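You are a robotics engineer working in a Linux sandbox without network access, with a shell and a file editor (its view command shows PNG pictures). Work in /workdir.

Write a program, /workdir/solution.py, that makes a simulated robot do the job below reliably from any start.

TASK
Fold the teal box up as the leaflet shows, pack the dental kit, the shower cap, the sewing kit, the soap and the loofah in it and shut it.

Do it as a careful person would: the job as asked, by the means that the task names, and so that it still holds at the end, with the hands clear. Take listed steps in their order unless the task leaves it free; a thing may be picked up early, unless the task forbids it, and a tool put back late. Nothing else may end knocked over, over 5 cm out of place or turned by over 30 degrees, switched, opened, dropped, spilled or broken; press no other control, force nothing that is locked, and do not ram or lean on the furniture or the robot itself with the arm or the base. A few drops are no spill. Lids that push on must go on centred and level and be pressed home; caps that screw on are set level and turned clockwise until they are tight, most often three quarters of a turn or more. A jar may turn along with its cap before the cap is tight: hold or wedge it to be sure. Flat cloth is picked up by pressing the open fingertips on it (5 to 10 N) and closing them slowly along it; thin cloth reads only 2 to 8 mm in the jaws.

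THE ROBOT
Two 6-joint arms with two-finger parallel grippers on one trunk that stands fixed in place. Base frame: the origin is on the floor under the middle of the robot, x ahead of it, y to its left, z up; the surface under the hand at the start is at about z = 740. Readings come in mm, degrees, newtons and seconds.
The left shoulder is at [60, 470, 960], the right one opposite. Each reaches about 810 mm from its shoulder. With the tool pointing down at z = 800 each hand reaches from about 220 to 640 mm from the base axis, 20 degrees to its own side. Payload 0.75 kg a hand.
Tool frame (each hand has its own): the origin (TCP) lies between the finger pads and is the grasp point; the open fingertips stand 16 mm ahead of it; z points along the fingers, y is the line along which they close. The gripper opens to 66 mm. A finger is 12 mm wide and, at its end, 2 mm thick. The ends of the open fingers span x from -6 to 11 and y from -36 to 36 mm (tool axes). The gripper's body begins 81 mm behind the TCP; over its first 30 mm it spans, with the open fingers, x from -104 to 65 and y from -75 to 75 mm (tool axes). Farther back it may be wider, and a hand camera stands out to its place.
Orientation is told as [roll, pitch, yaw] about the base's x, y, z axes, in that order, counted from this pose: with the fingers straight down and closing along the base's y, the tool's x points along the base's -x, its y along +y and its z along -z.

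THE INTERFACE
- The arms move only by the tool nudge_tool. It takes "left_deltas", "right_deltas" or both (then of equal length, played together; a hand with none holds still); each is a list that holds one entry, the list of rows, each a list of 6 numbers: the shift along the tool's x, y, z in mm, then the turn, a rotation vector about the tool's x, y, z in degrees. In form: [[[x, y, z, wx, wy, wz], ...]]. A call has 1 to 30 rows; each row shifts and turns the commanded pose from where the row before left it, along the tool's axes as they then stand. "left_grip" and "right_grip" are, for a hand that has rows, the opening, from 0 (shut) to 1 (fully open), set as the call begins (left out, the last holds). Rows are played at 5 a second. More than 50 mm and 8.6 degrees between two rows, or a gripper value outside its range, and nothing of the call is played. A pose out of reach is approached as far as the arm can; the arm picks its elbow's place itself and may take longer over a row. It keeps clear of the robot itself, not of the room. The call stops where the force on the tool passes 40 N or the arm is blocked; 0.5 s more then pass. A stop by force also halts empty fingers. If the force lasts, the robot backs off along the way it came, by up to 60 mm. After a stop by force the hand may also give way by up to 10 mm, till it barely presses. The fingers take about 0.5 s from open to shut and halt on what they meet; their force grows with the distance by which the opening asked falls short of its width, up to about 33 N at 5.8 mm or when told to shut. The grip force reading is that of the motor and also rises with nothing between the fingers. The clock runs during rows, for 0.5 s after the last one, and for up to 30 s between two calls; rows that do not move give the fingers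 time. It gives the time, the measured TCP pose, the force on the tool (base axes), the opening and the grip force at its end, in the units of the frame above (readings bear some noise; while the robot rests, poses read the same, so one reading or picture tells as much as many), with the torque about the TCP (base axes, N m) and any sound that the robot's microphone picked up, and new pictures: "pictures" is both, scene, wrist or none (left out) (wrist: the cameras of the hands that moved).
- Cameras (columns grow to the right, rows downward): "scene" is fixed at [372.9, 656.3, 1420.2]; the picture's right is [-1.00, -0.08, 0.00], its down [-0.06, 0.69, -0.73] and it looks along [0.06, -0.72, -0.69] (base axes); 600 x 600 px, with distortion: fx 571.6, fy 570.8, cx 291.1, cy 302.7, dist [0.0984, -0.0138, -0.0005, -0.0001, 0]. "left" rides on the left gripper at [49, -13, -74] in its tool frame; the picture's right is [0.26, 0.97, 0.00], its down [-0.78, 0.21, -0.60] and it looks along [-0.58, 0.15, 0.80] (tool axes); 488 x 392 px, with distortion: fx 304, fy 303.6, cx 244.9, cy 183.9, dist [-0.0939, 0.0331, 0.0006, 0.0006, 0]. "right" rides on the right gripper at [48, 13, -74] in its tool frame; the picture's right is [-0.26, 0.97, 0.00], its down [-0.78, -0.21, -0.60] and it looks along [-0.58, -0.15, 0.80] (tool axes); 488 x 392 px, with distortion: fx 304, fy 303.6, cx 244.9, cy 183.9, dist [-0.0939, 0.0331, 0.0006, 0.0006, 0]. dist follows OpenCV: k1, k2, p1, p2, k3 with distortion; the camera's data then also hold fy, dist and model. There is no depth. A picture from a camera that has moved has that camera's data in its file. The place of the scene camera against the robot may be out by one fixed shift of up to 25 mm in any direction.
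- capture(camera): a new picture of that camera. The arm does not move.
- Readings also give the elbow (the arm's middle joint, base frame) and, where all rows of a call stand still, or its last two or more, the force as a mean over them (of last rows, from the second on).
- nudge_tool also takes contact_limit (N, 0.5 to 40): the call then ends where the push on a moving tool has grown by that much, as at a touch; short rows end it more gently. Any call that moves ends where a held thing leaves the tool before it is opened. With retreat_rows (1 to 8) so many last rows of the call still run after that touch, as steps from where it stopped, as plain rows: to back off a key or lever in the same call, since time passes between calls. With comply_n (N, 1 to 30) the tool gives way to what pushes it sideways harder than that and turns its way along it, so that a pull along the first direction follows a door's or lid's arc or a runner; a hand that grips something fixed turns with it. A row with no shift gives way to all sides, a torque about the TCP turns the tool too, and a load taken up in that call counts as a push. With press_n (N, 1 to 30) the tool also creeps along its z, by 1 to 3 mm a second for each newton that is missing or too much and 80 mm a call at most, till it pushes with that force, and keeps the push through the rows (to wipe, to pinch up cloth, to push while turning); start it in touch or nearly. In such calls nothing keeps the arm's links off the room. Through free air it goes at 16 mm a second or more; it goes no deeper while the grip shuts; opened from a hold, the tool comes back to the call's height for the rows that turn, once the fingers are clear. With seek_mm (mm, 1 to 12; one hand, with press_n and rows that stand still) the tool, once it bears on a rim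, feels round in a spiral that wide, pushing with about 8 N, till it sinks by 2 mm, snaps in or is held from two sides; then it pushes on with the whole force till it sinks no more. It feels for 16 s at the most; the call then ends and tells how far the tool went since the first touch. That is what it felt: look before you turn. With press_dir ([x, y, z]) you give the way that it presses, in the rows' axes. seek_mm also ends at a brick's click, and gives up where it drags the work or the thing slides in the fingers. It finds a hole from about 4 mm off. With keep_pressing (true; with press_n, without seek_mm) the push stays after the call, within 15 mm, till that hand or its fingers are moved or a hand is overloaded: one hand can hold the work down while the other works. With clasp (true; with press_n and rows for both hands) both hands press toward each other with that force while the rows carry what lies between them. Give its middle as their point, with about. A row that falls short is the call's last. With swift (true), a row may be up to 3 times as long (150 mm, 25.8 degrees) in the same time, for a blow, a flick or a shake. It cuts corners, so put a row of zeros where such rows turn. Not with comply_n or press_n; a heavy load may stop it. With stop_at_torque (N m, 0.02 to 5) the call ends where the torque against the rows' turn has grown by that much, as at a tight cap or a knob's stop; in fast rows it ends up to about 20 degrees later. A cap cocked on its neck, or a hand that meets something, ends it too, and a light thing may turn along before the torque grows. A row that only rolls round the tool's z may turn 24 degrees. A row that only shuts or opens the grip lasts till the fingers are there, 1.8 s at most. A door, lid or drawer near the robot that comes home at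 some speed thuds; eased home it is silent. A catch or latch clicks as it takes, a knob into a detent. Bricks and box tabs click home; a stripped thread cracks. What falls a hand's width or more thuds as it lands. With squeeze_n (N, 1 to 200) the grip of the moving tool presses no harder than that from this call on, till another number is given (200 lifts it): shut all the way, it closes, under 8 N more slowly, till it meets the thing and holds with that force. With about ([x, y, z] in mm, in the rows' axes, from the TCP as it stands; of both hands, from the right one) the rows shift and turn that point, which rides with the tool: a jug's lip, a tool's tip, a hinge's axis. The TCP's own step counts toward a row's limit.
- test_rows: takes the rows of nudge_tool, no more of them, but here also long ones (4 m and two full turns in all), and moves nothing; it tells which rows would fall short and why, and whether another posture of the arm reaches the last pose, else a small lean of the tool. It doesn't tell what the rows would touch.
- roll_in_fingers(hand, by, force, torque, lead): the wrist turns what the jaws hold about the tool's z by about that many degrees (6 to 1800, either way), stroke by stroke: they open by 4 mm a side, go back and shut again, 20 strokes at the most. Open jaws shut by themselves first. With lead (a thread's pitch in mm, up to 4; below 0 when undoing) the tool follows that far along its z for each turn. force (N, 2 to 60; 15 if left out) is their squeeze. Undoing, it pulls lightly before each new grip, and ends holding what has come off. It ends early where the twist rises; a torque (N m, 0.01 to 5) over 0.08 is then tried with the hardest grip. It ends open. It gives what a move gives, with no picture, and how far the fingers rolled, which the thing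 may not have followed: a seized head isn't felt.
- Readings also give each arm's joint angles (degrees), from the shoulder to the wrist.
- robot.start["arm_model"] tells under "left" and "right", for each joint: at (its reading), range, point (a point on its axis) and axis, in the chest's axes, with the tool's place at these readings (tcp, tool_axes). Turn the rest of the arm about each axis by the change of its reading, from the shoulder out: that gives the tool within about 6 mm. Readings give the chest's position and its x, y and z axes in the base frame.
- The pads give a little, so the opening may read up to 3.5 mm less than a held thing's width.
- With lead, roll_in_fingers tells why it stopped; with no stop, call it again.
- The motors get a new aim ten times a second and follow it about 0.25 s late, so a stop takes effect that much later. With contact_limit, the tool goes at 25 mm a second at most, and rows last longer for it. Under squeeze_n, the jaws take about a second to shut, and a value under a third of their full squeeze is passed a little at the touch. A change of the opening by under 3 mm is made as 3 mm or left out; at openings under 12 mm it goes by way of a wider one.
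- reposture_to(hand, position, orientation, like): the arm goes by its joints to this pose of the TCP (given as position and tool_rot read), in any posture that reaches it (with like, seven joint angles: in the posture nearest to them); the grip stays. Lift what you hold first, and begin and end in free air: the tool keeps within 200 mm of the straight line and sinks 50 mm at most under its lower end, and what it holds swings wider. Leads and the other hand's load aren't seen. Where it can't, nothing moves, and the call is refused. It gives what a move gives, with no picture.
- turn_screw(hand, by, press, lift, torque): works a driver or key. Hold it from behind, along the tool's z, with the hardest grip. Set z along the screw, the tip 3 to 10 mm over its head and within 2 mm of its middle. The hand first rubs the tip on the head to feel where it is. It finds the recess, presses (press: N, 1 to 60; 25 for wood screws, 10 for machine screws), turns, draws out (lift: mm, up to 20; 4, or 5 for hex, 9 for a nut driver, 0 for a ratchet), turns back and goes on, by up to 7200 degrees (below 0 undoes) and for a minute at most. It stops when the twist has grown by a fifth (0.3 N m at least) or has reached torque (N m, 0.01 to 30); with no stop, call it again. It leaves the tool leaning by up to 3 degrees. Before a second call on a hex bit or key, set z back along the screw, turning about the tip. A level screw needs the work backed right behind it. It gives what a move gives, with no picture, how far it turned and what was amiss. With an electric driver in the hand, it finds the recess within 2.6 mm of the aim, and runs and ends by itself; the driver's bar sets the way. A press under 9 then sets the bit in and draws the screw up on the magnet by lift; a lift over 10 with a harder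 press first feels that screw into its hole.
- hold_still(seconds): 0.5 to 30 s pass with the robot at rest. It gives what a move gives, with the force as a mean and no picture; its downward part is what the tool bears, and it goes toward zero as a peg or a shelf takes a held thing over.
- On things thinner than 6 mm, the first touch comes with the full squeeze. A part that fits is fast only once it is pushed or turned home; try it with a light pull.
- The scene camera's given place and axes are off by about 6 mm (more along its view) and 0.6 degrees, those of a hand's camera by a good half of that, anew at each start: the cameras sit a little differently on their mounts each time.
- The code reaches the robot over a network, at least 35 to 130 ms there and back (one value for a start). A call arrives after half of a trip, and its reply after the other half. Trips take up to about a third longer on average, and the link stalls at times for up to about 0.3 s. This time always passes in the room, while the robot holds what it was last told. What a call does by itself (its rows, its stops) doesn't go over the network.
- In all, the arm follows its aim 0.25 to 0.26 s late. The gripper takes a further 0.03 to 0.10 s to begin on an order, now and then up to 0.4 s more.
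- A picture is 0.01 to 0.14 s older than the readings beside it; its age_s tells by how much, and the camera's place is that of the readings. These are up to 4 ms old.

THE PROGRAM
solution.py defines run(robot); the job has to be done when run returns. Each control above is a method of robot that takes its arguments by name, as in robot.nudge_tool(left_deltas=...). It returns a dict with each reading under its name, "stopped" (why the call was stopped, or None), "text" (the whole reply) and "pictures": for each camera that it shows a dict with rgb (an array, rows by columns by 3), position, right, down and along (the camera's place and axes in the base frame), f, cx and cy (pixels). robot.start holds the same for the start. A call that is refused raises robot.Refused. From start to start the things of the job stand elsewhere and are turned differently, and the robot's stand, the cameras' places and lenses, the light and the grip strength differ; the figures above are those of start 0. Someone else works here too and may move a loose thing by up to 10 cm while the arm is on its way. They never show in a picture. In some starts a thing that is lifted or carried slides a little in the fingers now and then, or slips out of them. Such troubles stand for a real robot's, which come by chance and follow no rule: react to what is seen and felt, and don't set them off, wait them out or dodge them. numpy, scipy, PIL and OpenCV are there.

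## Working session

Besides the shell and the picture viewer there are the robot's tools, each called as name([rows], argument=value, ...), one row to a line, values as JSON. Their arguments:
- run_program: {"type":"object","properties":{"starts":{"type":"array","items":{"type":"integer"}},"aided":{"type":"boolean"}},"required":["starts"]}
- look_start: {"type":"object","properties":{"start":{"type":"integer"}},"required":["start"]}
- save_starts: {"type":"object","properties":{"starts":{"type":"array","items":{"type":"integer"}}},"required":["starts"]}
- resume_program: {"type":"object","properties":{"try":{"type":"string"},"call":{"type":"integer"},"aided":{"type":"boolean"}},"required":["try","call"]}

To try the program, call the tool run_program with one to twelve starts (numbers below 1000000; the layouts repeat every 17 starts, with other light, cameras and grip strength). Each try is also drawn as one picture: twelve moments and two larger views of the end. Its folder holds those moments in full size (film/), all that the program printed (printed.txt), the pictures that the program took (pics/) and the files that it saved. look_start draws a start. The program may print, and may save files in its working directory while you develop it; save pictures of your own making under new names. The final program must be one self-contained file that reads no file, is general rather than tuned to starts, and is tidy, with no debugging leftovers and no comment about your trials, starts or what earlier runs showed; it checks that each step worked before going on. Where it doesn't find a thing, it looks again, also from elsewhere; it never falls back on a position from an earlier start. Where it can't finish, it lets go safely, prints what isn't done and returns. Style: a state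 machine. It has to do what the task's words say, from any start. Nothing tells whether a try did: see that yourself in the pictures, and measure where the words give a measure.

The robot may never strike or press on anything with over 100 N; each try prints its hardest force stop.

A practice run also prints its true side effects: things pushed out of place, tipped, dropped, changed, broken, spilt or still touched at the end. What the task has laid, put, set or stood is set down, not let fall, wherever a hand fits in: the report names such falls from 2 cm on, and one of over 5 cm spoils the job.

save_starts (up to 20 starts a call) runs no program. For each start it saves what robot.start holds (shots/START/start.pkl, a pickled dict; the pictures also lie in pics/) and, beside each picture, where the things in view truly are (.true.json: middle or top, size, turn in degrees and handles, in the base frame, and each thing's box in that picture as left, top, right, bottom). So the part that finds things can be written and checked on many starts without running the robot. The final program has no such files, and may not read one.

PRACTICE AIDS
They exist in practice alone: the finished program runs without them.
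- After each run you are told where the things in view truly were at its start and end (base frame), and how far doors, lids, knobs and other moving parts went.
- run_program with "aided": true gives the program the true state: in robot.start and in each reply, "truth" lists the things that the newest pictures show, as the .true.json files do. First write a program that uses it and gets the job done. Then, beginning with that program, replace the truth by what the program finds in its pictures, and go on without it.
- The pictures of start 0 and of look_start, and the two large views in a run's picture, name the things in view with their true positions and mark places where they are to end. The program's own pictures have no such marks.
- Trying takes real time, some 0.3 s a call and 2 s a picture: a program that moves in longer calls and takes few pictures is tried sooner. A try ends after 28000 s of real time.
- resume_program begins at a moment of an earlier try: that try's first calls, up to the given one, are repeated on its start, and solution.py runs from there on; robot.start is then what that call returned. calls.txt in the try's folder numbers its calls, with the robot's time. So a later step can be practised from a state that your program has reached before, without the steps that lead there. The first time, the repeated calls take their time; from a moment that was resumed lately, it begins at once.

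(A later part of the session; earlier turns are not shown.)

```bash
cd /workdir && cat sk.py sk2.py sk3.py
```

```text
from dev import *
MID = (0, 0, 16)
def hold_pose(B, x, y, yaw, roll, z=3, flip=1):
    return pad(B, x, y, z, roll=roll, yaw=yaw, point=(-6 * np.sign(roll), 0, 16), flip=flip)
def hold(b, g, H, V=24, rise=90):
    b.travel(g, shift(z=15) @ H, rise=rise, grips={g: 66})
    b.move({g: line(b.arm[g].aim, H, 5)}); b.stay(g, 3, load=[0, 0, -V, *MID]); b.show('hold', g, b.box())
def unhold(b, g, up=80):
    b.stay(g, 2, load=[0, 0, 0, *MID]); H = b.arm[g].aim
    b.to(g, shift(z=8) @ H, shift(z=up) @ H, mm=20)
def work(b, h, goals, f, point=MID, mm=25., deg=6., least=1, counter=.8, **kw):
    """Move h through goals pushing with f (base axes); the holder pushes back."""
    g = OTHER[h]; G = b.arm[g]; path = [b.arm[h].aim]
    for M in goals: path += line(path[-1], M, mm, deg, least)
    paths = {h: path[1:]}; loads = {h: [*f, *point]}
    if G.load[2] < 0: paths[g] = [G.aim] * len(paths[h]); loads[g] = [-counter * f[0], -counter * f[1], G.load[2], *MID]
    return b.move(paths, loads, **kw)
def get_under(b, h, F, L, s, flip, lean=7, N=10, roll=16):
    """s: the side (along v) that the hand ends up leaning to"""
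    A = b.arm[h]; c = (-6 * s, 33, 16); R = F[:3, :3]; fl = np.array([flip, flip, 1]); u = L - .25 * N
    def P(u, w, roll, yaw, c, v=0): return pad(F, u, v, w, lean, roll * s, yaw * s, c, flip)
    def height(): return apply(inv(F) @ A.pose(), c * fl)[2]
    b.travel(h, P(L + 6, 12, 3, -10, c), grips={h: 66})
    b.to(h, P(L + 5, 0, 3, -10, c), mm=4); b.stay(h, 2, load=push(F, [0, 0, -7], c, flip))
    z0 = height(); b.show('table', h, F)
    work(b, h, [P(u, z0, 3, -10, c)], R @ [-N, 0, -7], c * fl, mm=2); b.show('edge', h, F)
    bias = A.bias.copy()
    for r in (roll / 2, roll):
        w = z0 + 12 * sind(r)
        work(b, h, [P(u, w, -r, -10, c)], R @ [-N, 0, -3], c * fl, deg=4); b.show('roll', h, F)
        A.bias[2] -= max(0, height() - w - .5)
    c2 = (6 * s, 33, 16 - 12 * sind(roll))
    work(b, h, [P(u, w, -roll, 0, c), P(u, w + 1, -roll, 10, c2, 12.5 * s)], R @ [-N, 0, 0], c2 * fl, deg=4); b.show('walk', h, F)
    A.bias = bias
    return z0, c2
def side(b, h, F, s, flip, L=51.5, roll=16):
    z0, c = get_under(b, h, F, L, s, flip); R = F[:3, :3]; fl = np.array([flip, flip, 1])
    work(b, h, [pad(F, (L - 2) * cosd(t) + 1.5 * sind(t), 12.5 * s, z0 + L * sind(t), min(15, t), -roll * s, 10 * s, c, flip) for t in (12, 18, 25, 35, 45, 55)], R @ [-8, 0, 0], c * fl, mm=4, deg=4); b.show('th55', h, F)
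    c = (0, 33, 16); r = 38
    def arc(t): return pad(F, r * cosd(t) + 1.5 * sind(t), 6 * s, 1.5 + r * sind(t) - 1.5 * cosd(t), 8, -roll * s, 0, c, flip)
    work(b, h, [arc(78)], R @ [-5, 0, -1], c * fl, mm=6, deg=4); b.show('th75', h, F)
    work(b, h, map(arc, (90, 105, 122)), R @ [-8, 0, -4], c * fl, mm=6); b.show('th120', h, F)
    b.stay(h, 20); b.show('held', h, F)
    work(b, h, [arc(100), arc(80), pad(F, 32, 6 * s, 40, 8, -roll * s, 0, c, flip)], [0, 0, 0], mm=10)
    b.to(h, pad(F, 40, 6 * s, 90, 8, -roll * s, 0, c, flip)); b.show('free', h, F)
def ear_path(B, sx, sy, flip, roll, chi=20, lean=8):
    F = B @ rot('z', 90 - 90 * sx)
    return [pad(F, x, y * sy * sx, 14, lean, roll, chi * sx * sy, flip=flip) for x, y in ((135, 122), (105, 122), (85, 120), (71, 109), (67, 94), (68, 74))]
def ear(b, h, B, sx, sy, flip, roll):
    path = ear_path(B, sx, sy, flip, roll); RB = B[:3, :3]; c = (0, 33 * flip, 16)
    b.travel(h, path[0], grips={h: 66})
    work(b, h, path[1:3], RB @ [-2 * sx, -1 * sy, 0], c, mm=10); b.show('ear1', h, B)
    work(b, h, path[3:5], RB @ [0, -3 * sy, 0], c, mm=8); b.show('ear2', h, B)
    work(b, h, path[5:], RB @ [0, -2 * sy, 0], c, mm=8); b.show('ear3', h, B)
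    b.stay(h, 10); b.show('held', h, B)
    work(b, h, [shift(*RB @ [-4 * sx, 0, 0]) @ path[-2], path[-3], path[-4]], [0, 0, 0], mm=15)
    b.to(h, shift(z=75) @ b.arm[h].aim); b.show('free', h, B)
def choose(h, make, options, H=None, cost=lambda *o: 0):
    best = max(((min(25, margins(h, make(*o), H).min()) - cost(*o), o) for o in options), key=lambda t: t[0])
    print('   choose', best[1], margins(h, make(*best[1]), H)); return best[1]
def do_ear(b, h, sx, sy):
    B = b.box()
    o = choose(h, lambda f, r: ear_path(B, sx, sy, f, r), itertools.product((1, -1), (0, -10, 10, -20, 20)), b.arm[OTHER[h]].aim, lambda f, r: abs(r) / 8)
    ear(b, h, B, sx, sy, *o)
def front_up(b, h, F, s, flip, L=107.7, roll=16):
    z0, c = get_under(b, h, F, L, s, flip, N=7); R = F[:3, :3]; fl = np.array([flip, flip, 1])
    for ts in ((8, 14, 20), (28, 36)):
        work(b, h, [pad(F, (L - 2 - t / 6) * cosd(t), 12.5 * s, z0 + L * sind(t), min(20, 1.5 * t), -roll * s, 10 * s, c, flip) for t in ts], R @ [-4, 0, 0], c * fl, mm=6, deg=4); b.show('th', h, F)
    c = (0, 33, 16)
    def at(u, w): return pad(F, u, 6 * s, w, 15, -roll * s, 0, c, flip)
    work(b, h, [at(50, 55)], R @ [-3, 0, 0], c * fl, mm=8); b.show('mid', h, F)
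    work(b, h, [at(20, 44), at(0, 42)], R @ [-8, 0, 0], c * fl, mm=8); b.show('up', h, F)
    b.stay(h, 15); b.show('held', h, F)
    work(b, h, [at(25, 44), at(55, 50)], [0, 0, 0], mm=15); b.show('back', h, F)
    b.to(h, at(85, 90), at(90, 135)); b.show('free', h, F)
def toward(h, p, tilt, yaw):
    d = SHOULDER[h] - p; az = atand(d[1], d[0])
    return (rot('z', az) @ rot('y', tilt) @ rot('z', yaw - az))[:3, :3] @ DOWN
def roll_over(b, h, F, roll, flip):
    R = F[:3, :3]; c = (0, -34, 16); fl = np.array([flip, flip, 1])
    def at(u, w, lean=0): return pad(F, u, 0, w, lean, roll, 0, c, flip)
    b.travel(h, at(75, 75), rise=115, grips={h: 66})
    for pts, f in (([(40, 72), (10, 80)], [-2, 0, 0]), ([(-12, 82), (-28, 74)], [-4, 0, -2]), ([(-38, 58)], [-2, 0, -5]), ([(-39, 44)], [0, 0, -6]), ([(-33, 30)], [3, 0, -5])):
        work(b, h, [at(*p) for p in pts], R @ f, c * fl, mm=8); b.show('over', h, F)
    b.save('over'); b.look('scene'); b.look(OTHER[h])
    for g, w in ((45, 24), (28, 20), (14, 18), (0, 18)):
        work(b, h, [pad(F, -3.4, 0, w, 0, roll, 0, MID, flip)], [0, 0, 0], least=4, grips={h: g}); b.show('pinch', h, F)
    b.look(OTHER[h]); b.save('pinched')
    b.stay(h, 4, load=[0, 0, -12, *MID]); b.show('down', h, F)
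    b.stay(h, 4, load=[0, 0, 0, *MID], grip=50); b.show('open', h, F)
    b.to(h, shift(z=80) @ b.arm[h].aim); b.show('free', h, F)
from dev import *
MID = (0, 0, 16)
R_ = HAND_BALLS[:, 3]
def grid(xs, ys): return [(x, y) for x in xs for y in ys]
BASE = grid((-60, -30, 0, 30, 60), (-60, -30, 0, 30, 60))
def one(h, M): return np.minimum(reach_margin(h, M) + 10, deck_margin(apply(M, HAND_BALLS[:, :3]), R_))
def choose(B, variants, pts, walls=None, hands=HANDS):
    """variants: (params, keys, cost, push line or None)"""
    K = np.array([v[1] for v in variants])
    H = [(p, az, t, y) for p in pts for az, t in [(0, 0)] + [(a, t) for a in range(0, 360, 45) for t in (20, 35)] for y in ((0, 90, 180, 270) if t < 30 else (0, 180))]
    HM = np.array([shift(*p, 3 + 5 * sind(t)) @ rot('z', az) @ rot('y', t) @ rot('z', y) @ rigid([0, 0, 16], DOWN) for p, az, t, y in H])
    hb = apply(HM, HAND_BALLS[:, :3])
    pair = np.array([np.min([arms_margin((apply(k, HAND_BALLS[:, :3]), R_), (hb, R_)) for k in v], 0) for v in K])
    if walls is not None:
        gap = np.min([np.maximum((abs(hb[..., :2] - c) - s).max(-1), hb[..., 2] - 56) - R_ for c, s in walls], 0)
        gap[:, [0, 1, 8, 10, 11, 18]] += 25
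        pair = np.minimum(pair, gap.min(1) + 10)
    cost = np.array([v[2] for v in variants])[:, None] + np.array([h[2] / 7 for h in H])
    P = np.array([h[0] for h in H])
    for i, v in enumerate(variants):
        if v[3] is not None: d = P - v[3][0][:2]; cost[i] += abs(d[:, 0] * v[3][1][1] - d[:, 1] * v[3][1][0]) / 8
    best = []
    for h in hands:
        m = np.minimum(np.minimum(one(h, B @ K).min(-1)[:, None], one(OTHER[h], B @ HM)), pair); sc = np.minimum(m, 25) - cost
        for k in np.argsort(-sc.ravel())[:40]:
            i, j = divmod(k, len(H)); a = arms_margin(arm_balls(h, B @ K[i]), arm_balls(OTHER[h], B @ HM[j])).min()
            best.append((min(a, m[i, j], 25) - cost[i, j], min(a, m[i, j]), h, i, j))
    sc, m, h, i, j = max(best); print('choose', h, variants[i][0], H[j], 'margin %.0f' % m)
    return h, variants[i][0], B @ HM[j]
def clear(b, h):
    a = b.arm[h]; s = 1 if h == 'left' else -1
    b.travel(h, shift(330, s * 300, 930) @ rot('z', -s * 30) @ rigid([0, 0, 0], DOWN))
def hold(b, g, H, V=24):
    b.travel(g, shift(z=12) @ H, grips={g: 0})
    b.move({g: line(b.arm[g].aim, H, 5)}); b.stay(g, 3, load=[0, 0, -V, *MID]); b.show('hold', g, b.box())
def unhold(b, g, up=90):
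    b.stay(g, 2, load=[0, 0, 0, *MID]); H = b.arm[g].aim
    b.to(g, shift(z=8) @ H, shift(z=up) @ H, mm=25)
def work(b, h, goals, f, point=MID, mm=25., deg=6., least=1, counter=.8, **kw):
    g = OTHER[h]; G = b.arm[g]; path = [b.arm[h].aim]
    for M in goals: path += line(path[-1], M, mm, deg, least)
    paths = {h: path[1:]}; loads = {h: [*f, *point]}
    if G.load[2] < 0: paths[g] = [G.aim] * len(paths[h]); loads[g] = [-counter * f[0], -counter * f[1], G.load[2], *MID]
    return b.move(paths, loads, **kw)
from sk import get_under, front_up, roll_over
def edge_keys(F, L, v, s, f): return [pad(F, L + 6, v, 0, 7, 3 * s, -10 * s, (-6 * s, 33, 16), f), pad(F, L - 2, v + 12 * s, 3, 7, -16 * s, 10 * s, (6 * s, 33, 16), f)]
def arc(F, r, t, s, f): return pad(F, r * cosd(t) + 1.5 * sind(t), 6 * s, 1.5 + r * sind(t) - 1.5 * cosd(t), np.interp(t, (105, 165), (8, 25)), -np.interp(t, (105, 165), (16, 10)) * s, 0, (0, 33, 16), f)
def side_variants(F, L, vs):
    return [((v, s, f), edge_keys(F, L, v, s, f) + [arc(F @ shift(y=v), L - 13, t, s, f) for t in (90, 135, 176)], abs(v) / 30, (apply(F, [L, v, 0]), F[:3, 0])) for v in vs for s in (1, -1) for f in (1, -1)]
def side(b, h, F, s, flip, L=51.5, roll=16, top=135):
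    z0, c = get_under(b, h, F, L, s, flip); R = F[:3, :3]; fl = np.array([flip, flip, 1])
    work(b, h, [pad(F, (L - 2) * cosd(t) + 1.5 * sind(t), 12.5 * s, z0 + L * sind(t), min(15, t), -roll * s, 10 * s, c, flip) for t in (12, 18, 25, 35, 45, 55)], R @ [-8, 0, 0], c * fl, mm=4, deg=4); b.show('th55', h, F)
    c = (0, 33, 16); r = L - 13
    for ts, f in (((78,), (-5, 0, -1)), ((95, 115), (-7, 0, -3)), ((125, 135), (-4, 0, -5)), ((150, 162, 170), (-1, 0, -7)))[:3 if top < 140 else 4]:
        work(b, h, [arc(F, r, t, s, flip) for t in ts], R @ f, c * fl, mm=6, deg=4); b.show('arc%d' % ts[-1], h, F)
    b.stay(h, 10); b.show('held', h, F); b.stay(h, 10); b.show('held', h, F)
    work(b, h, [arc(F, r, t, s, flip) for t in (150, 125, 100, 80) if t < top], [0, 0, 0], mm=10)
    b.to(h, shift(z=55) @ b.arm[h].aim); b.show('free', h, F)
def do_side(b, F, L, vs, pts, walls=None, hands=HANDS, top=135):
    h, (v, s, f), H = choose(b.box(), side_variants(F, L, vs), pts, walls, hands)
    clear(b, h); hold(b, OTHER[h], H); side(b, h, b.box() @ F @ shift(y=v), s, f, L, top=top); unhold(b, OTHER[h]); clear(b, h)
def ear_pose(sx, sy, t, f, w=28, d=0):
    return shift(101.5 * sx, 83 * sy) @ rot('y', d * sx) @ rot('z', t * sx * sy) @ pad(np.eye(4), 0, 38 * sy, w, point=MID, flip=f)
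WALLS = [((101.5, 0), (2, 143)), ((-101.5, 0), (2, 143))]
def do_ear(b, sx, sy, top=135):
    d = 90 - b.truth['right side' if sx > 0 else 'left side']['now']; d = max(d - 4, 0)
    def ear_pose(sx, sy, t, f, w=28): return globals()['ear_pose'](sx, sy, t, f, w, d)
    var = [((f,), [ear_pose(sx, sy, t, f) for t in np.linspace(-15, top, 7)], 0, (np.array([101.5 * sx, 83 * sy]), (0, 0))) for f in (1, -1)]
    h, (f,), H = choose(b.box(), var, grid((-50, 0, 50), (-170, -110, -50, 0, 50, 110, 170)), WALLS)
    clear(b, h); hold(b, OTHER[h], H, 15); B = b.box()
    b.travel(h, B @ ear_pose(sx, sy, -15, f, 65), grips={h: 60}); b.to(h, B @ ear_pose(sx, sy, -15, f), mm=12); b.show('at', h, B)
    b.stay(h, 3, grip=0); b.show('pinch', h, B)
    for ts in ((-15, 45), (45, 100), (100, top)):
        b.move({h: [B @ ear_pose(sx, sy, t, f) for t in np.linspace(*ts, 8)[1:]]}); b.show('twist%d' % ts[1], h, B)
    b.stay(h, 10); b.show('held', h, B)
    b.move({h: [B @ ear_pose(sx, sy, t, f) for t in np.linspace(top, 76, 8)[1:]]}); b.show('back', h, B)
    b.stay(h, 2, grip=30); b.to(h, B @ ear_pose(sx, sy, 76, f, 90)); b.show('free', h, B)
    unhold(b, OTHER[h]); clear(b, h)
def flat(x, y, a): return shift(x, y, TABLE) @ rot('z', a)
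def carry(b, h, G, goal):
    B = b.box()
    b.travel(h, B @ shift(z=40) @ G, grips={h: 40}); b.to(h, B @ G, mm=12); b.stay(h, 3, grip=0); b.show('pinch', h, B)
    b.to(h, goal @ G, mm=15, deg=3); b.show('carried', h, goal)
    b.stay(h, 2, grip=30); b.to(h, goal @ shift(z=60) @ G); b.show('free', h, goal)
FRONT = rot('z', -90) @ shift(86.5)
def do_front(b):
    var = [((v, s, f), edge_keys(FRONT, 107.7, v, s, f) + [pad(FRONT, 0, v + 6 * s, 42, 15, -16 * s, 0, (0, 33, 16), f)], abs(v) / 30, (apply(FRONT, [107.7, v, 0]), FRONT[:3, 0])) for v in (-10, 10) for s in (1, -1) for f in (1, -1)]
    h, (v, s, f), H = choose(b.box(), var, grid((-30, 0, 30), (30, 60, 120, 170)), WALLS)
    clear(b, h); hold(b, OTHER[h], H); front_up(b, h, b.box() @ FRONT @ shift(y=v), s, f); b.save('front')
    return h, s, f
def edge_at(fw, beta, r=56.6): return 51.1 * cosd(fw) + r * cosd(fw + beta), 1.5 + 51.1 * sind(fw) + r * sind(fw + beta)
def front_pre(b, h, F, s, flip, roll=16):
    z0, c = get_under(b, h, F, 107.7, s, flip, N=7); R = F[:3, :3]; fl = np.array([flip, flip, 1])
    def at(fw, beta, lean, deep):
        u, w = edge_at(fw, beta); return pad(F, u, 12.5 * s, w - deep, lean, -roll * s, 10 * s, c, flip)
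    for keys, f in (([(4, 6, 10, 1), (9, 12, 15, 1), (14, 20, 12, 2)], (-5, 0, 0)), ([(14, 30, 3, 3), (13, 42, -5, 4)], (-8, 0, -2)), ([(12, 58, -8, 6), (12, 75, -8, 8)], (-6, 0, -2)), ([(12, 90, -8, 9), (12, 105, -8, 9)], (-5, 0, -2))):
        work(b, h, [at(*k) for k in keys], R @ f, c * fl, mm=5, deg=4); b.show('pre', h, F)
    b.stay(h, 5)
    work(b, h, [at(12, 80, 0, 9), at(10, 50, 5, 9)], [0, 0, 0], mm=10); b.show('rel', h, F)
    b.to(h, pad(F, 95, 0, 100, 0, 0, 0, (0, 33, 16), flip)); b.show('free', h, F)
def roll2(b, h, F, flip):
    R = F[:3, :3]; c = (0, -34, 16); fl = np.array([flip, flip, 1])
    def at(u, w, lean=0): return pad(F, u, 0, w, lean, 0, 0, c, flip)
    b.travel(h, at(110, 45), rise=110, grips={h: 66})
    for pts, f in (([(70, 52), (45, 64)], [-2, 0, 0]), ([(15, 76), (-10, 80)], [-3, 0, -1]), ([(-30, 74)], [-3, 0, -2]), ([(-42, 62)], [-2, 0, -4]), ([(-45, 50)], [0, 0, -6]), ([(-42, 38)], [1, 0, -6]), ([(-35, 27)], [3, 0, -5])):
        work(b, h, [at(*p) for p in pts], R @ f, c * fl, mm=8); b.show('over', h, F)
    b.save('over'); b.look('scene')
def face_at(fw, beta, r): 
    u, w = edge_at(fw, beta, r); return u + 1.5 * sind(fw + beta), w - 1.5 * cosd(fw + beta)
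def front_pre(b, h, F, s, flip, roll=16):
    z0, c = get_under(b, h, F, 107.7, s, flip, N=7); R = F[:3, :3]; fl = np.array([flip, flip, 1])
    def at(fw, beta, lean, deep):
        u, w = edge_at(fw, beta); return pad(F, u, 12.5 * s, w - deep, lean, -roll * s, 10 * s, c, flip)
< truncated lines 205-246 >
...eys, f in (([(54, 8, 22), (52, 15, 22)], (-7, 0, 3)), ([(46, 25, 20), (36, 33, 15)], (-6, 0, 2)), ([(20, 38, 8), (6, 40, 5)], (-6, 0, 0))):
        work(b, h, [at(*k) for k in keys], R @ f, c * fl, mm=5, deg=4); b.show('rol', h, F)
    work(b, h, [at(30, 40, 0), at(55, 45, 0)], [0, 0, 0], mm=14); b.show('rel', h, F)
    b.to(h, pad(F, 60, 0, 120, 0, 0, 0, (0, 33, 16), flip)); b.show('free', h, F)
    if b.truth['front wall']['now'] < 20: raise Blocked('flat')
from sk2 import *
def reset(b, h):
    a = b.arm[h]; r = b.r
    b.take(b.robot.reposture_to(hand=h, position=(np.array(r[h + '_position']) + [0, 0, 10]).tolist(), orientation=r[h + '_tool_rot'])); a.restart()
def solo(variants, hands=HANDS):
    best = max(((min(25, margins(h, K)[:2].min()) - c, h, i) for h in hands for i, (p, K, c) in enumerate(variants)))
    print('solo', best, variants[best[2]][0], margins(best[1], variants[best[2]][1])); return best[1], variants[best[2]][0]
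def grip_front(x, roll, f): return pad(FRONT, -3.4, x, 30, 0, roll, 0, MID, f)
def tipped(phi, lift=3): return shift(y=86.6, z=1.5 + lift) @ rot('x', -phi) @ shift(y=-86.6, z=-1.5)
GRIPS = [(x, r, f) for x in (-60, 0, 60) for r in (-45, -30, -15, 0, 15, 30, 45) for f in (1, -1)]
def back(G, d): return G @ shift(z=-d)
def press_home(b, h):
    B = b.box(); F = B @ FRONT
    for v in (0,):
        P = lambda w: pad(F, -4, v, w, 0, 0, 90, MID, 1)
        b.travel(h, P(70), grips={h: 0}); b.to(h, P(55), mm=5)
        for n in (8, 16, 24):
            b.stay(h, 3, load=[0, 0, -n, *MID]); b.show('press%d' % n, h, F)
        b.stay(h, 2, load=[0, 0, 0, *MID]); b.to(h, P(100)); b.show('free', h, F)
def carry2(b, goal):
    B = b.box()
    h, p = solo([(p, [B @ grip_front(*p), goal @ grip_front(*p)], abs(p[1]) / 8 + abs(p[0]) / 20) for p in GRIPS]); G = grip_front(*p)
    clear(b, OTHER[h]); b.travel(h, B @ back(G, 50), grips={h: 40}); b.to(h, B @ G, mm=12); b.stay(h, 3, grip=0); b.show('pinch', h, B)
    b.to(h, goal @ G, mm=20, deg=4); b.show('carried', h, goal)
    b.stay(h, 2, grip=35); b.to(h, goal @ back(G, 60)); b.show('free', h, goal)
def tip(b, end=50):
    B = b.box()
    h, p = solo([(p, [B @ tipped(a) @ grip_front(*p) for a in (0, 25, 50, 75, 95)], abs(p[1]) / 8 + abs(p[0]) / 20) for p in GRIPS]); G = grip_front(*p)
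    clear(b, OTHER[h]); b.travel(h, B @ back(G, 50), grips={h: 40}); b.to(h, B @ G, mm=12); b.stay(h, 3, grip=0); b.show('pinch', h, B)
    for a, z in ((0, 40), (40, 75), (75, 88), (88, 96)):
        b.move({h: [B @ tipped(t) @ G for t in np.linspace(a, z, 2 + (z - a) // 5)[1:]]}); b.show('tip%d' % z, h, B @ tipped(z))
    b.look('scene'); b.stay(h, 5)
    b.move({h: [B @ tipped(t) @ G for t in np.linspace(96, end, 10)[1:]]}); b.show('back', h, B @ tipped(end))
    b.stay(h, 2, grip=45); b.to(h, B @ tipped(end) @ back(G, 60)); b.show('free', h, B @ tipped(end)); b.look('scene')
    return B, h, G
def lid_frame(b):
    t = b.truth['lid']; return flat(*t['pivot'][:2], atand(t['axis'][1], t['axis'][0])) @ shift(y=-137.6)
def tip(b, goal, h, p, end=52):
    B = b.box(); G = grip_front(*p); d = untwist(inv(B) @ goal)
    at = lambda a: B @ twist(d * np.clip((a - 25) / 55, 0, 1)) @ tipped(a)
    clear(b, OTHER[h]); b.travel(h, B @ back(G, 50), grips={h: 40}); b.to(h, B @ G, mm=12); b.stay(h, 3, grip=0); b.show('pinch', h, B)
    for a, z in ((0, 40), (40, 80), (80, 88), (88, 96)):
        b.move({h: [at(t) @ G for t in np.linspace(a, z, 2 + (z - a) // 4)[1:]]}); b.show('tip%d' % z, h, at(z))
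    b.look('scene'); b.stay(h, 5)
    b.move({h: [goal @ tipped(t) @ G for t in np.linspace(96, end, 10)[1:]]}); b.show('back', h, goal @ tipped(end))
    b.stay(h, 2, grip=45); b.to(h, goal @ tipped(end) @ back(G, 60)); b.show('free', h, goal @ tipped(end)); clear(b, h); b.look('scene')
def wing(sx): return shift(97 * sx, 233) @ rot('z', 90 - 90 * sx)
FLAP = shift(0, 300.7) @ rot('z', 90)
LIDPTS = grid((-70, -35, 0, 35, 70), (160, 190, 220, 250, 280))
def flatten(b, h, F, s, flip, L=43.3, roll=16):
    z0, c = get_under(b, h, F, L, s, flip); R = F[:3, :3]; fl = np.array([flip, flip, 1])
    work(b, h, [pad(F, (L - 2) * cosd(t) + 1.5 * sind(t), 12.5 * s, z0 + L * sind(t), min(15, t), -roll * s, 10 * s, c, flip) for t in (12, 18, 25, 35, 45, 55)], R @ [-8, 0, 0], c * fl, mm=4, deg=4); b.show('th55', h, F)
    c = (0, 33, 16); r = L - 12
    for ts, f in (((78,), (-5, 0, -1)), ((95, 115), (-6, 0, -3)), ((130, 145), (-4, 0, -6)), ((160, 170, 176), (-1, 0, -9))):
        work(b, h, [arc(F, r, t, s, flip) for t in ts], R @ f, c * fl, mm=6, deg=4); b.show('arc%d' % ts[-1], h, F)
    b.stay(h, 10); b.show('held', h, F)
    work(b, h, [arc(F, r, t, s, flip) for t in (150, 125, 100, 80)], [0, 0, 0], mm=10)
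    b.to(h, shift(z=55) @ b.arm[h].aim); b.show('free', h, F)
def do_lid_part(b, F, vs):
    h, (v, s, f), H = choose(lid_frame(b), side_variants(F, 43.3, vs), LIDPTS, [((0, 100), (103, 28))])
    clear(b, h); hold(b, OTHER[h], H, 20); flatten(b, h, lid_frame(b) @ F @ shift(y=v), s, f); unhold(b, OTHER[h]); clear(b, h)
def do_lid_part(b, F, vs):
    h, (v, s, f), H = choose(lid_frame(b), side_variants(F, 43.3, vs), LIDPTS, WALLS)
    clear(b, h); hold(b, OTHER[h], H, 20); flatten(b, h, lid_frame(b) @ F @ shift(y=v), s, f); unhold(b, OTHER[h]); clear(b, h)
def on_lid(bw, lc, s=163.1, d=0): return shift(0, 86.5 + 51.1 * cosd(bw) + s * cosd(bw + lc) + d * sind(bw + lc), 1.5 + 51.1 * sind(bw) + s * sind(bw + lc) - d * cosd(bw + lc))
def flap_grip(bw, lc, lean, x, f, w=16): return on_lid(bw, lc) @ rot('x', lean) @ pad(rot('z', 90), 0, -x, w, point=MID, flip=f)
RAISE = [(0, 0, 0), (15, 5, 10), (30, 10, 20), (45, 14, 30), (60, 16, 40), (75, 18, 45), (90, 20, 50)]
def raise_lid(b):
    var = [((x, f), [flap_grip(*k, x, f) for k in RAISE], abs(x) / 30, None) for x in (-50, 0, 50) for f in (1, -1)]
    h, (x, f), H = choose(b.box(), var, grid((-40, 0, 40), (-50, -20, 10)), WALLS + [((0, -83), (100, 5))])
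    clear(b, h); hold(b, OTHER[h], H, 15); B = b.box()
    b.travel(h, B @ flap_grip(0, 0, 0, x, f, 60), grips={h: 40}); b.to(h, B @ flap_grip(0, 0, 0, x, f), mm=12); b.stay(h, 3, grip=0); b.show('pinch', h, B)
    for k in RAISE[1:]:
        b.to(h, B @ flap_grip(*k, x, f), mm=15, deg=4); b.show('up', h, B)
    b.look('scene')
    b.to(h, *[B @ flap_grip(*k, x, f) for k in ((70, 14, 48), (50, 8, 50))], mm=15, deg=4); b.show('back', h, B)
    b.stay(h, 2, grip=50); b.to(h, B @ flap_grip(50, 8, 50, x, f, 70)); b.show('free', h, B)
    unhold(b, OTHER[h]); clear(b, h)
def closer(bw, lc, x, f, lean): return on_lid(bw, lc, 145, 1.5) @ pad(rot('z', 90), 0, -x, 0, lean, flip=f)
CLOSE = [(35, 0, 45), (55, 5, 35), (75, 10, 25), (90, 18, 20), (90, 30, 20), (90, 42, 20), (90, 52, 20)]
def close_lid(b):
    var = [((x, f), [closer(bw, lc, x, f, l) for bw, lc, l in CLOSE], abs(x) / 30, None) for x in (-50, 0, 50) for f in (1, -1)]
    B = b.box(); h = 'left'; g = 'right'
    H = B @ shift(0, -25, 5) @ rot('x', 40) @ rot('z', 90) @ rigid([0, 0, 16], DOWN)
    x, f = max(((margins(h, B @ np.array(v[1]), H).min() - v[2], v[0]) for v in var))[1]; print(x, f, margins(g, [H]))
    clear(b, h); hold(b, g, H, 15); B = b.box()
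    b.travel(h, B @ closer(35, 0, x, f, 45), grips={h: 66}, rise=230)
    for bw, lc, l in CLOSE[1:]:
        b.to(h, B @ closer(bw, lc, x, f, l), mm=15, deg=4); b.show('close', h, B)
    b.look('scene'); b.stay(g, 2, load=[0, 0, 0, *MID]); b.to(g, back(H, 130)); b.save('half')
    for lc in (52, 60, 68, 74, 80, 85, 90):
        b.to(h, B @ closer(90, lc, x, f, 10), mm=8, deg=4); b.show('close%d' % lc, h, B)
    for n in (6, 14):
        b.stay(h, 4, load=[0, 0, -n, 0, 33 * f, 16]); b.show('press', h, B)
    b.look('scene')
    b.to(h, B @ closer(90, 80, x, f, 10), load=[0, 0, 0, *MID], mm=8); b.show('off', h, B)
    b.to(h, B @ closer(90, 40, x, f, 10)); b.show('off', h, B); b.look('scene')
def poke(P, x, lean, roll, yaw): return P @ shift(x) @ rot('x', -lean) @ rot('y', roll) @ rot('z', yaw) @ rigid([0, 0, 16], DOWN)
def on_flap(bw, lc, r=9): return on_lid(bw, lc, 163.1 + 1.5 - .15 * r, -r)
RAISE = [(0, 0), (4, 6), (15, 14), (30, 18), (45, 22), (60, 24), (75, 25), (90, 25)]
def raise_lid(b):
    var = [((x, r, y), [poke(on_flap(*k), x, 35, r, y) for k in RAISE], abs(x) / 30 + abs(r) / 10, None) for x in (-50, 0, 50) for r in (-25, 0, 25) for y in (90, 270)]
    h, (x, r, y), H = choose(b.box(), var, grid((-40, 0, 40), (-50, -20, 10)), WALLS + [((0, -83), (100, 5))])
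    clear(b, h); hold(b, OTHER[h], H, 15); B = b.box(); P = lambda *k: B @ poke(on_flap(*k), x, 35, r, y)
    b.travel(h, B @ shift(y=12) @ inv(B) @ P(0, 0), grips={h: 0})
    def f(a, n, t): return B[:3, :3] @ [0, -n * cosd(a) - t * sind(a), -n * sind(a) + t * cosd(a)]
    work(b, h, [P(0, 0)], f(0, 4, 0), mm=4); b.show('touch', h, B)
    for k in RAISE[1:]:
        work(b, h, [P(*k)], f(sum(k), 3.5, 1.3), mm=12, deg=4); b.show('up', h, B)
    b.look('scene')
    work(b, h, [P(75, 18), P(60, 10), P(45, 5), B @ poke(on_lid(45, 5, 200), x, 35, r, y)], [0, 0, 0], mm=20); b.show('back', h, B)
    unhold(b, OTHER[h]); clear(b, h)
CLOSE = [(20, 0, 195, 50), (20, 0, 145, 50), (40, 0, 145, 50), (60, 5, 145, 45), (75, 10, 145, 45), (90, 18, 145, 45), (90, 30, 145, 45), (90, 42, 145, 45), (90, 52, 145, 45), (90, 90, 145, 45)]
def close_lid(b):
    def C(bw, lc, s, l, x, r, y): return poke(on_lid(bw, lc, s, 1.5), x, l, r, y)
    B = b.box(); h = 'left'; g = 'right'
    H = B @ shift(30, -5, 5) @ rot('x', 40) @ rot('z', 90) @ rigid([0, 0, 16], DOWN)
    o = max(((min(25, margins(h, [B @ C(*k, *o) for k in CLOSE]).min(), margins(h, [B @ C(*k, *o) for k in CLOSE[:-1]], H).min()) - abs(o[0]) / 30 - abs(o[1]) / 10, o) for o in itertools.product((-50, 0, 50), (-25, 0, 25), (90, 270)))); print(o); o = o[1]
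    clear(b, h); hold(b, g, H, 15); B = b.box()
    b.travel(h, B @ C(*CLOSE[0], *o), grips={h: 0}, rise=200)
    for k in CLOSE[1:-1]:
        b.to(h, B @ C(*k, *o), mm=15, deg=4); b.show('close', h, B)
    b.look('scene'); b.stay(g, 2, load=[0, 0, 0, *MID]); b.to(g, shift(z=6) @ back(H, 10), shift(z=15) @ back(H, 130)); b.save('half')
    for lc in (52, 60, 68, 74, 80, 85, 90):
        b.to(h, B @ C(90, lc, 145, 45, *o), mm=8, deg=4); b.show('close%d' % lc, h, B)
    for n in (6, 14):
        b.stay(h, 4, load=[0, 0, -n, *MID]); b.show('press', h, B)
    b.look('scene')
    b.to(h, B @ C(90, 80, 145, 45, *o), load=[0, 0, 0, *MID], mm=8); b.show('off', h, B)
    b.to(h, B @ C(90, 30, 145, 45, *o)); b.show('off', h, B); b.look('scene')
LIFT = [(0, 0, 0), (12, 4, 3), (25, 8, 8), (38, 11, 15), (50, 13, 22)]
def raise_lid(b):
    var = [((x, f), [flap_grip(*k, x, f) for k in LIFT], abs(x) / 30, None) for x in (-50, 0, 50) for f in (1, -1)]
    h, (x, f), H = choose(b.box(), var, grid((-40, 0, 40), (-50, -20, 10)), WALLS + [((0, -83), (100, 5))])
    clear(b, h); hold(b, OTHER[h], H, 15); B = b.box()
    b.travel(h, B @ flap_grip(0, 0, 0, x, f, 60), grips={h: 40}); b.to(h, B @ flap_grip(0, 0, 0, x, f), mm=12); b.stay(h, 3, grip=0); b.show('pinch', h, B)
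    for k in LIFT[1:]:
        b.to(h, B @ flap_grip(*k, x, f), mm=15, deg=4); b.show('up', h, B)
    b.to(h, *[B @ flap_grip(*k, x, f) for k in ((38, 8, 22), (26, 3, 22))], mm=15, deg=4); b.show('back', h, B)
    b.stay(h, 2, grip=50); b.to(h, B @ flap_grip(26, 3, 22, x, f, 70)); b.show('free', h, B)
    unhold(b, OTHER[h]); clear(b, h)
CLOSE[:2] = [(12, 0, 195, 55), (12, 0, 145, 55)]
del CLOSE[-2]
def ear_at(sx, sy, t, f, w=38, r=40): return shift(101.5 * sx, 83 * sy) @ rot('z', t * sx * sy) @ pad(np.eye(4), 0, r * sy, w, point=MID, flip=f)
def ear2(b, sx, sy, start, top=168):
    var = [((f,), [ear_at(sx, sy, t, f) for t in np.linspace(start, top, 7)], 0, (np.array([101.5 * sx, 83 * sy]), (0, 0))) for f in (1, -1)]
    h, (f,), H = choose(b.box(), var, grid((-50, 0, 50), (-50, 0, 50, 170)), WALLS + [((0, -83), (100, 5))])
    clear(b, h); hold(b, OTHER[h], H, 15); B = b.box()
    b.travel(h, B @ ear_at(sx, sy, start, f, 65), grips={h: 30}); b.to(h, B @ ear_at(sx, sy, start, f), mm=12); b.show('at', h, B)
    b.stay(h, 3, grip=0); b.show('pinch', h, B)
    for ts in ((start, 130), (130, 150), (150, top)):
        b.move({h: [B @ ear_at(sx, sy, t, f) for t in np.linspace(*ts, 6)[1:]]}); b.show('twist%d' % ts[1], h, B)
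    b.stay(h, 10); b.show('hld', h, B)
    b.move({h: [B @ ear_at(sx, sy, t, f) for t in np.linspace(top, 92, 9)[1:]]}); b.show('back', h, B)
    b.stay(h, 2, grip=30); b.to(h, B @ ear_at(sx, sy, 92, f, 90)); b.show('free', h, B)
    unhold(b, OTHER[h]); clear(b, h)
def wing_grip(a, sx, f, up=0): return shift(0, 86.5, 1.5) @ rot('x', a) @ shift(95 * sx, 150, 28) @ rot('x', -a * .6) @ pad(np.eye(4), 0, 0, up - 8, point=MID, flip=f)
def raise_lid(b):
    var = [((sx, f), [wing_grip(a, sx, f) for a in (0, 20, 40, 60)], 0, None) for sx in (-1, 1) for f in (1, -1)]
    h, (sx, f), H = choose(b.box(), var, grid((-40, 0, 40), (-50, -20, 10)), WALLS + [((0, -83), (100, 5))])
    clear(b, h); hold(b, OTHER[h], H, 15); B = b.box()
    b.travel(h, B @ wing_grip(0, sx, f, 40), grips={h: 40}); b.to(h, B @ wing_grip(0, sx, f), mm=12); b.stay(h, 3, grip=0); b.show('pinch', h, B)
    for a in (12, 24, 36, 48, 60):
        b.to(h, B @ wing_grip(a, sx, f), mm=15, deg=4); b.show('up', h, B)
    b.to(h, *[B @ wing_grip(a, sx, f) for a in (45, 30)], mm=15, deg=4); b.show('back', h, B)
    b.stay(h, 2, grip=40); b.to(h, B @ wing_grip(30, sx, f, 70)); b.show('free', h, B)
    unhold(b, OTHER[h]); clear(b, h)
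CLOSE[:] = [(10, 0, 200, 58), (10, 0, 135, 58), (40, 0, 135, 52), (60, 5, 135, 45), (75, 10, 135, 45), (90, 18, 140, 45), (90, 30, 145, 45), (90, 42, 145, 45), (90, 90, 145, 45)]
def close_lid(b):
    def C(bw, lc, s, l, x, r, y): return poke(on_lid(bw, lc, s, 1.5), x, l, r, y)
    B = b.box(); h = 'left'; g = 'right'
    H = B @ shift(-82, -84, 55) @ rot('y', -45) @ rot('z', 270) @ rigid([0, 0, 16], DOWN); print(margins(g, [H]), H[:3, 0])
    o = max(((min(25, margins(h, [B @ C(*k, *o) for k in CLOSE], H).min()) - abs(o[0]) / 30 - abs(o[1]) / 10, o) for o in itertools.product((-30, 0, 30), (-25, 0, 25), (90, 270)))); print(o); o = o[1]
    clear(b, h); hold(b, g, H, 15); B = b.box()
    b.travel(h, B @ C(*CLOSE[0], *o), grips={h: 0}, rise=200)
    for k in CLOSE[1:-1]:
        b.to(h, B @ C(*k, *o), mm=15, deg=4); b.show('close', h, B)
    for lc in (52, 60):
        b.to(h, B @ C(90, lc, 145, 45, *o), mm=8, deg=4); b.show('close%d' % lc, h, B)
    b.look('scene'); b.stay(g, 2, load=[0, 0, 0, *MID]); b.to(g, shift(z=6) @ back(H, 10), shift(z=15) @ back(H, 80)); b.save('half')
    for lc in (68, 74, 80, 85, 90):
        b.to(h, B @ C(90, lc, 145, 45, *o), mm=8, deg=4); b.show('close%d' % lc, h, B)
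    for n in (6, 14):
        b.stay(h, 4, load=[0, 0, -n, *MID]); b.show('press', h, B)
    b.look('scene')
    b.to(h, B @ C(90, 80, 145, 45, *o), load=[0, 0, 0, *MID], mm=8); b.show('off', h, B)
    b.to(h, B @ C(90, 30, 145, 45, *o)); b.show('off', h, B); b.look('scene')
```

```bash
cd /workdir && sed -n 112,159p sk2.py
```

```text
    def at(fw, beta, lean, deep):
        u, w = edge_at(fw, beta); return pad(F, u, 12.5 * s, w - deep, lean, -roll * s, 10 * s, c, flip)
    def on(fw, beta, r=46): u, w = face_at(fw, beta, r); return pad(F, u, 6 * s, w, 0, -roll * s, 0, (0, 33, 16), flip)
    for keys, f in (([(4, 6, 10, 1), (9, 12, 15, 1), (14, 20, 12, 2)], (-5, 0, 0)), ([(16, 32, 5, 3), (18, 48, 0, 4)], (-6, 0, -1.5)), ([(20, 64, 0, 6), (22, 80, 0, 8)], (-4.5, 0, -1.5))):
        work(b, h, [at(*k) for k in keys], R @ f, c * fl, mm=5, deg=4); b.show('pre', h, F)
    for keys, f in (([(35, 78), (50, 75)], (-4, 0, -1)), ([(65, 72), (80, 70)], (-3, 0, -3))):
        work(b, h, [on(*k) for k in keys], R @ f, c * fl, mm=6, deg=4); b.show('rol', h, F)
    work(b, h, [on(60, 55), on(35, 40), on(25, 40)], [0, 0, 0], mm=12); b.show('rel', h, F)
    b.to(h, pad(F, 95, 0, 110, 0, 0, 0, (0, 33, 16), flip)); b.show('free', h, F)
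def roll2(b, h, F, flip):
    R = F[:3, :3]; c = (0, -34, 16); fl = np.array([flip, flip, 1])
    def on(fw, beta, r=46): u, w = face_at(fw, beta, r); return pad(F, u, 0, w, 0, 0, 0, c, flip)
    b.travel(h, on(25, 60), rise=110, grips={h: 66})
    for keys, f in (([(45, 60), (62, 70)], [-1.5, 0, -1]), ([(74, 80)], [-1, 0, -2]), ([(76, 92)], [0, 0, -3]), ([(77, 104)], [0, 0, -4]), ([(79, 120, 45)], [1, 0, -5]), ([(83, 135, 44)], [2, 0, -4]), ([(86, 150, 43)], [3, 0, -3])):
        work(b, h, [on(*p) for p in keys], R @ f, c * fl, mm=6); b.show('over', h, F)
    b.save('over'); b.look('scene')
    for g, w in ((40, 20), (28, 20), (18, 18), (11, 16), (0, 14)):
        try: work(b, h, [pad(F, -3.4, 0, w, 0, 0, 0, MID, flip)], [0, 0, 0], least=4, grips={h: g})
        except Blocked: pass
        b.show('pinch', h, F)
    b.look(h)
    b.stay(h, 4, load=[0, 0, -12, *MID]); b.show('down', h, F)
    b.stay(h, 4, load=[0, 0, 0, *MID], grip=50); b.show('open', h, F)
    b.to(h, shift(z=80) @ b.arm[h].aim); b.show('free', h, F); b.look('scene')
def front_pre(b, h, F, s, flip, roll=16):
    z0, c = get_under(b, h, F, 107.7, s, flip, N=7); R = F[:3, :3]; fl = np.array([flip, flip, 1])
    def at(u, w, lean): return pad(F, u, 12.5 * s, w, lean, -roll * s, 10 * s, c, flip)
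    for keys, f in (([(105, 12, 10), (102, 24, 15), (96, 36, 15)], (-5, 0, 0)), ([(84, 40, 8), (74, 40, 3)], (-7, 0, -2)), ([(61, 40, 0)], (-6, 0, -1))):
        work(b, h, [at(*k) for k in keys], R @ f, c * fl, mm=5, deg=4); b.show('pre', h, F)
    for keys, f in (((42, 52, 65), (-4, 0, 0)), ((80, 95, 110), (-2, 0, -3))):
        work(b, h, [at(73 * cosd(k), 73 * sind(k), 0) for k in keys], R @ f, c * fl, mm=6, deg=4); b.show('rol', h, F)
    work(b, h, [at(78 * cosd(k), 78 * sind(k), 0) for k in (90, 70, 55)] + [at(80, 70, 0)], [0, 0, 0], mm=14); b.show('rel', h, F)
    b.to(h, pad(F, 95, 0, 110, 0, 0, 0, (0, 33, 16), flip)); b.show('free', h, F)
    if b.truth['front wall']['now'] < 20: raise Blocked('flat')
def front_pre(b, h, F, s, flip, roll=16):
    z0, c = get_under(b, h, F, 107.7, s, flip, N=7); R = F[:3, :3]; fl = np.array([flip, flip, 1])
    def at(u, w, lean): return pad(F, u, 12.5 * s, w, lean, -roll * s, 10 * s, c, flip)
    for keys, f in (([(105, 12, 10), (102, 24, 15), (96, 36, 15)], (-5, 0, 0)), ([(84, 40, 8), (74, 38, 5)], (-7, 0, -2))):
        work(b, h, [at(*k) for k in keys], R @ f, c * fl, mm=5, deg=4); b.show('pre', h, F)
    c = (0, 33, 16)
    def at(u, w, lean): return pad(F, u, 6 * s, w, lean, -8 * s, 0, c, flip)
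    for keys, f in (([(55, 38, 0), (34, 36, 0)], (-6, 0, -2)), ([(64, 30, 10), (64, 12, 20)], (0, 0, 0)), ([(58, 4, 22)], (-5, 0, -1))):
        work(b, h, [at(*k) for k in keys], R @ f, c * fl, mm=5, deg=4); b.show('pre', h, F)
    for keys, f in (([(54, 8, 22), (52, 15, 22)], (-7, 0, 3)), ([(46, 25, 20), (36, 33, 15)], (-6, 0, 2)), ([(20, 38, 8), (6, 40, 5)], (-6, 0, 0))):
        work(b, h, [at(*k) for k in keys], R @ f, c * fl, mm=5, deg=4); b.show('rol', h, F)
    work(b, h, [at(30, 40, 0), at(55, 45, 0)], [0, 0, 0], mm=14); b.show('rel', h, F)
    b.to(h, pad(F, 60, 0, 120, 0, 0, 0, (0, 33, 16), flip)); b.show('free', h, F)
    if b.truth['front wall']['now'] < 20: raise Blocked('flat')
```

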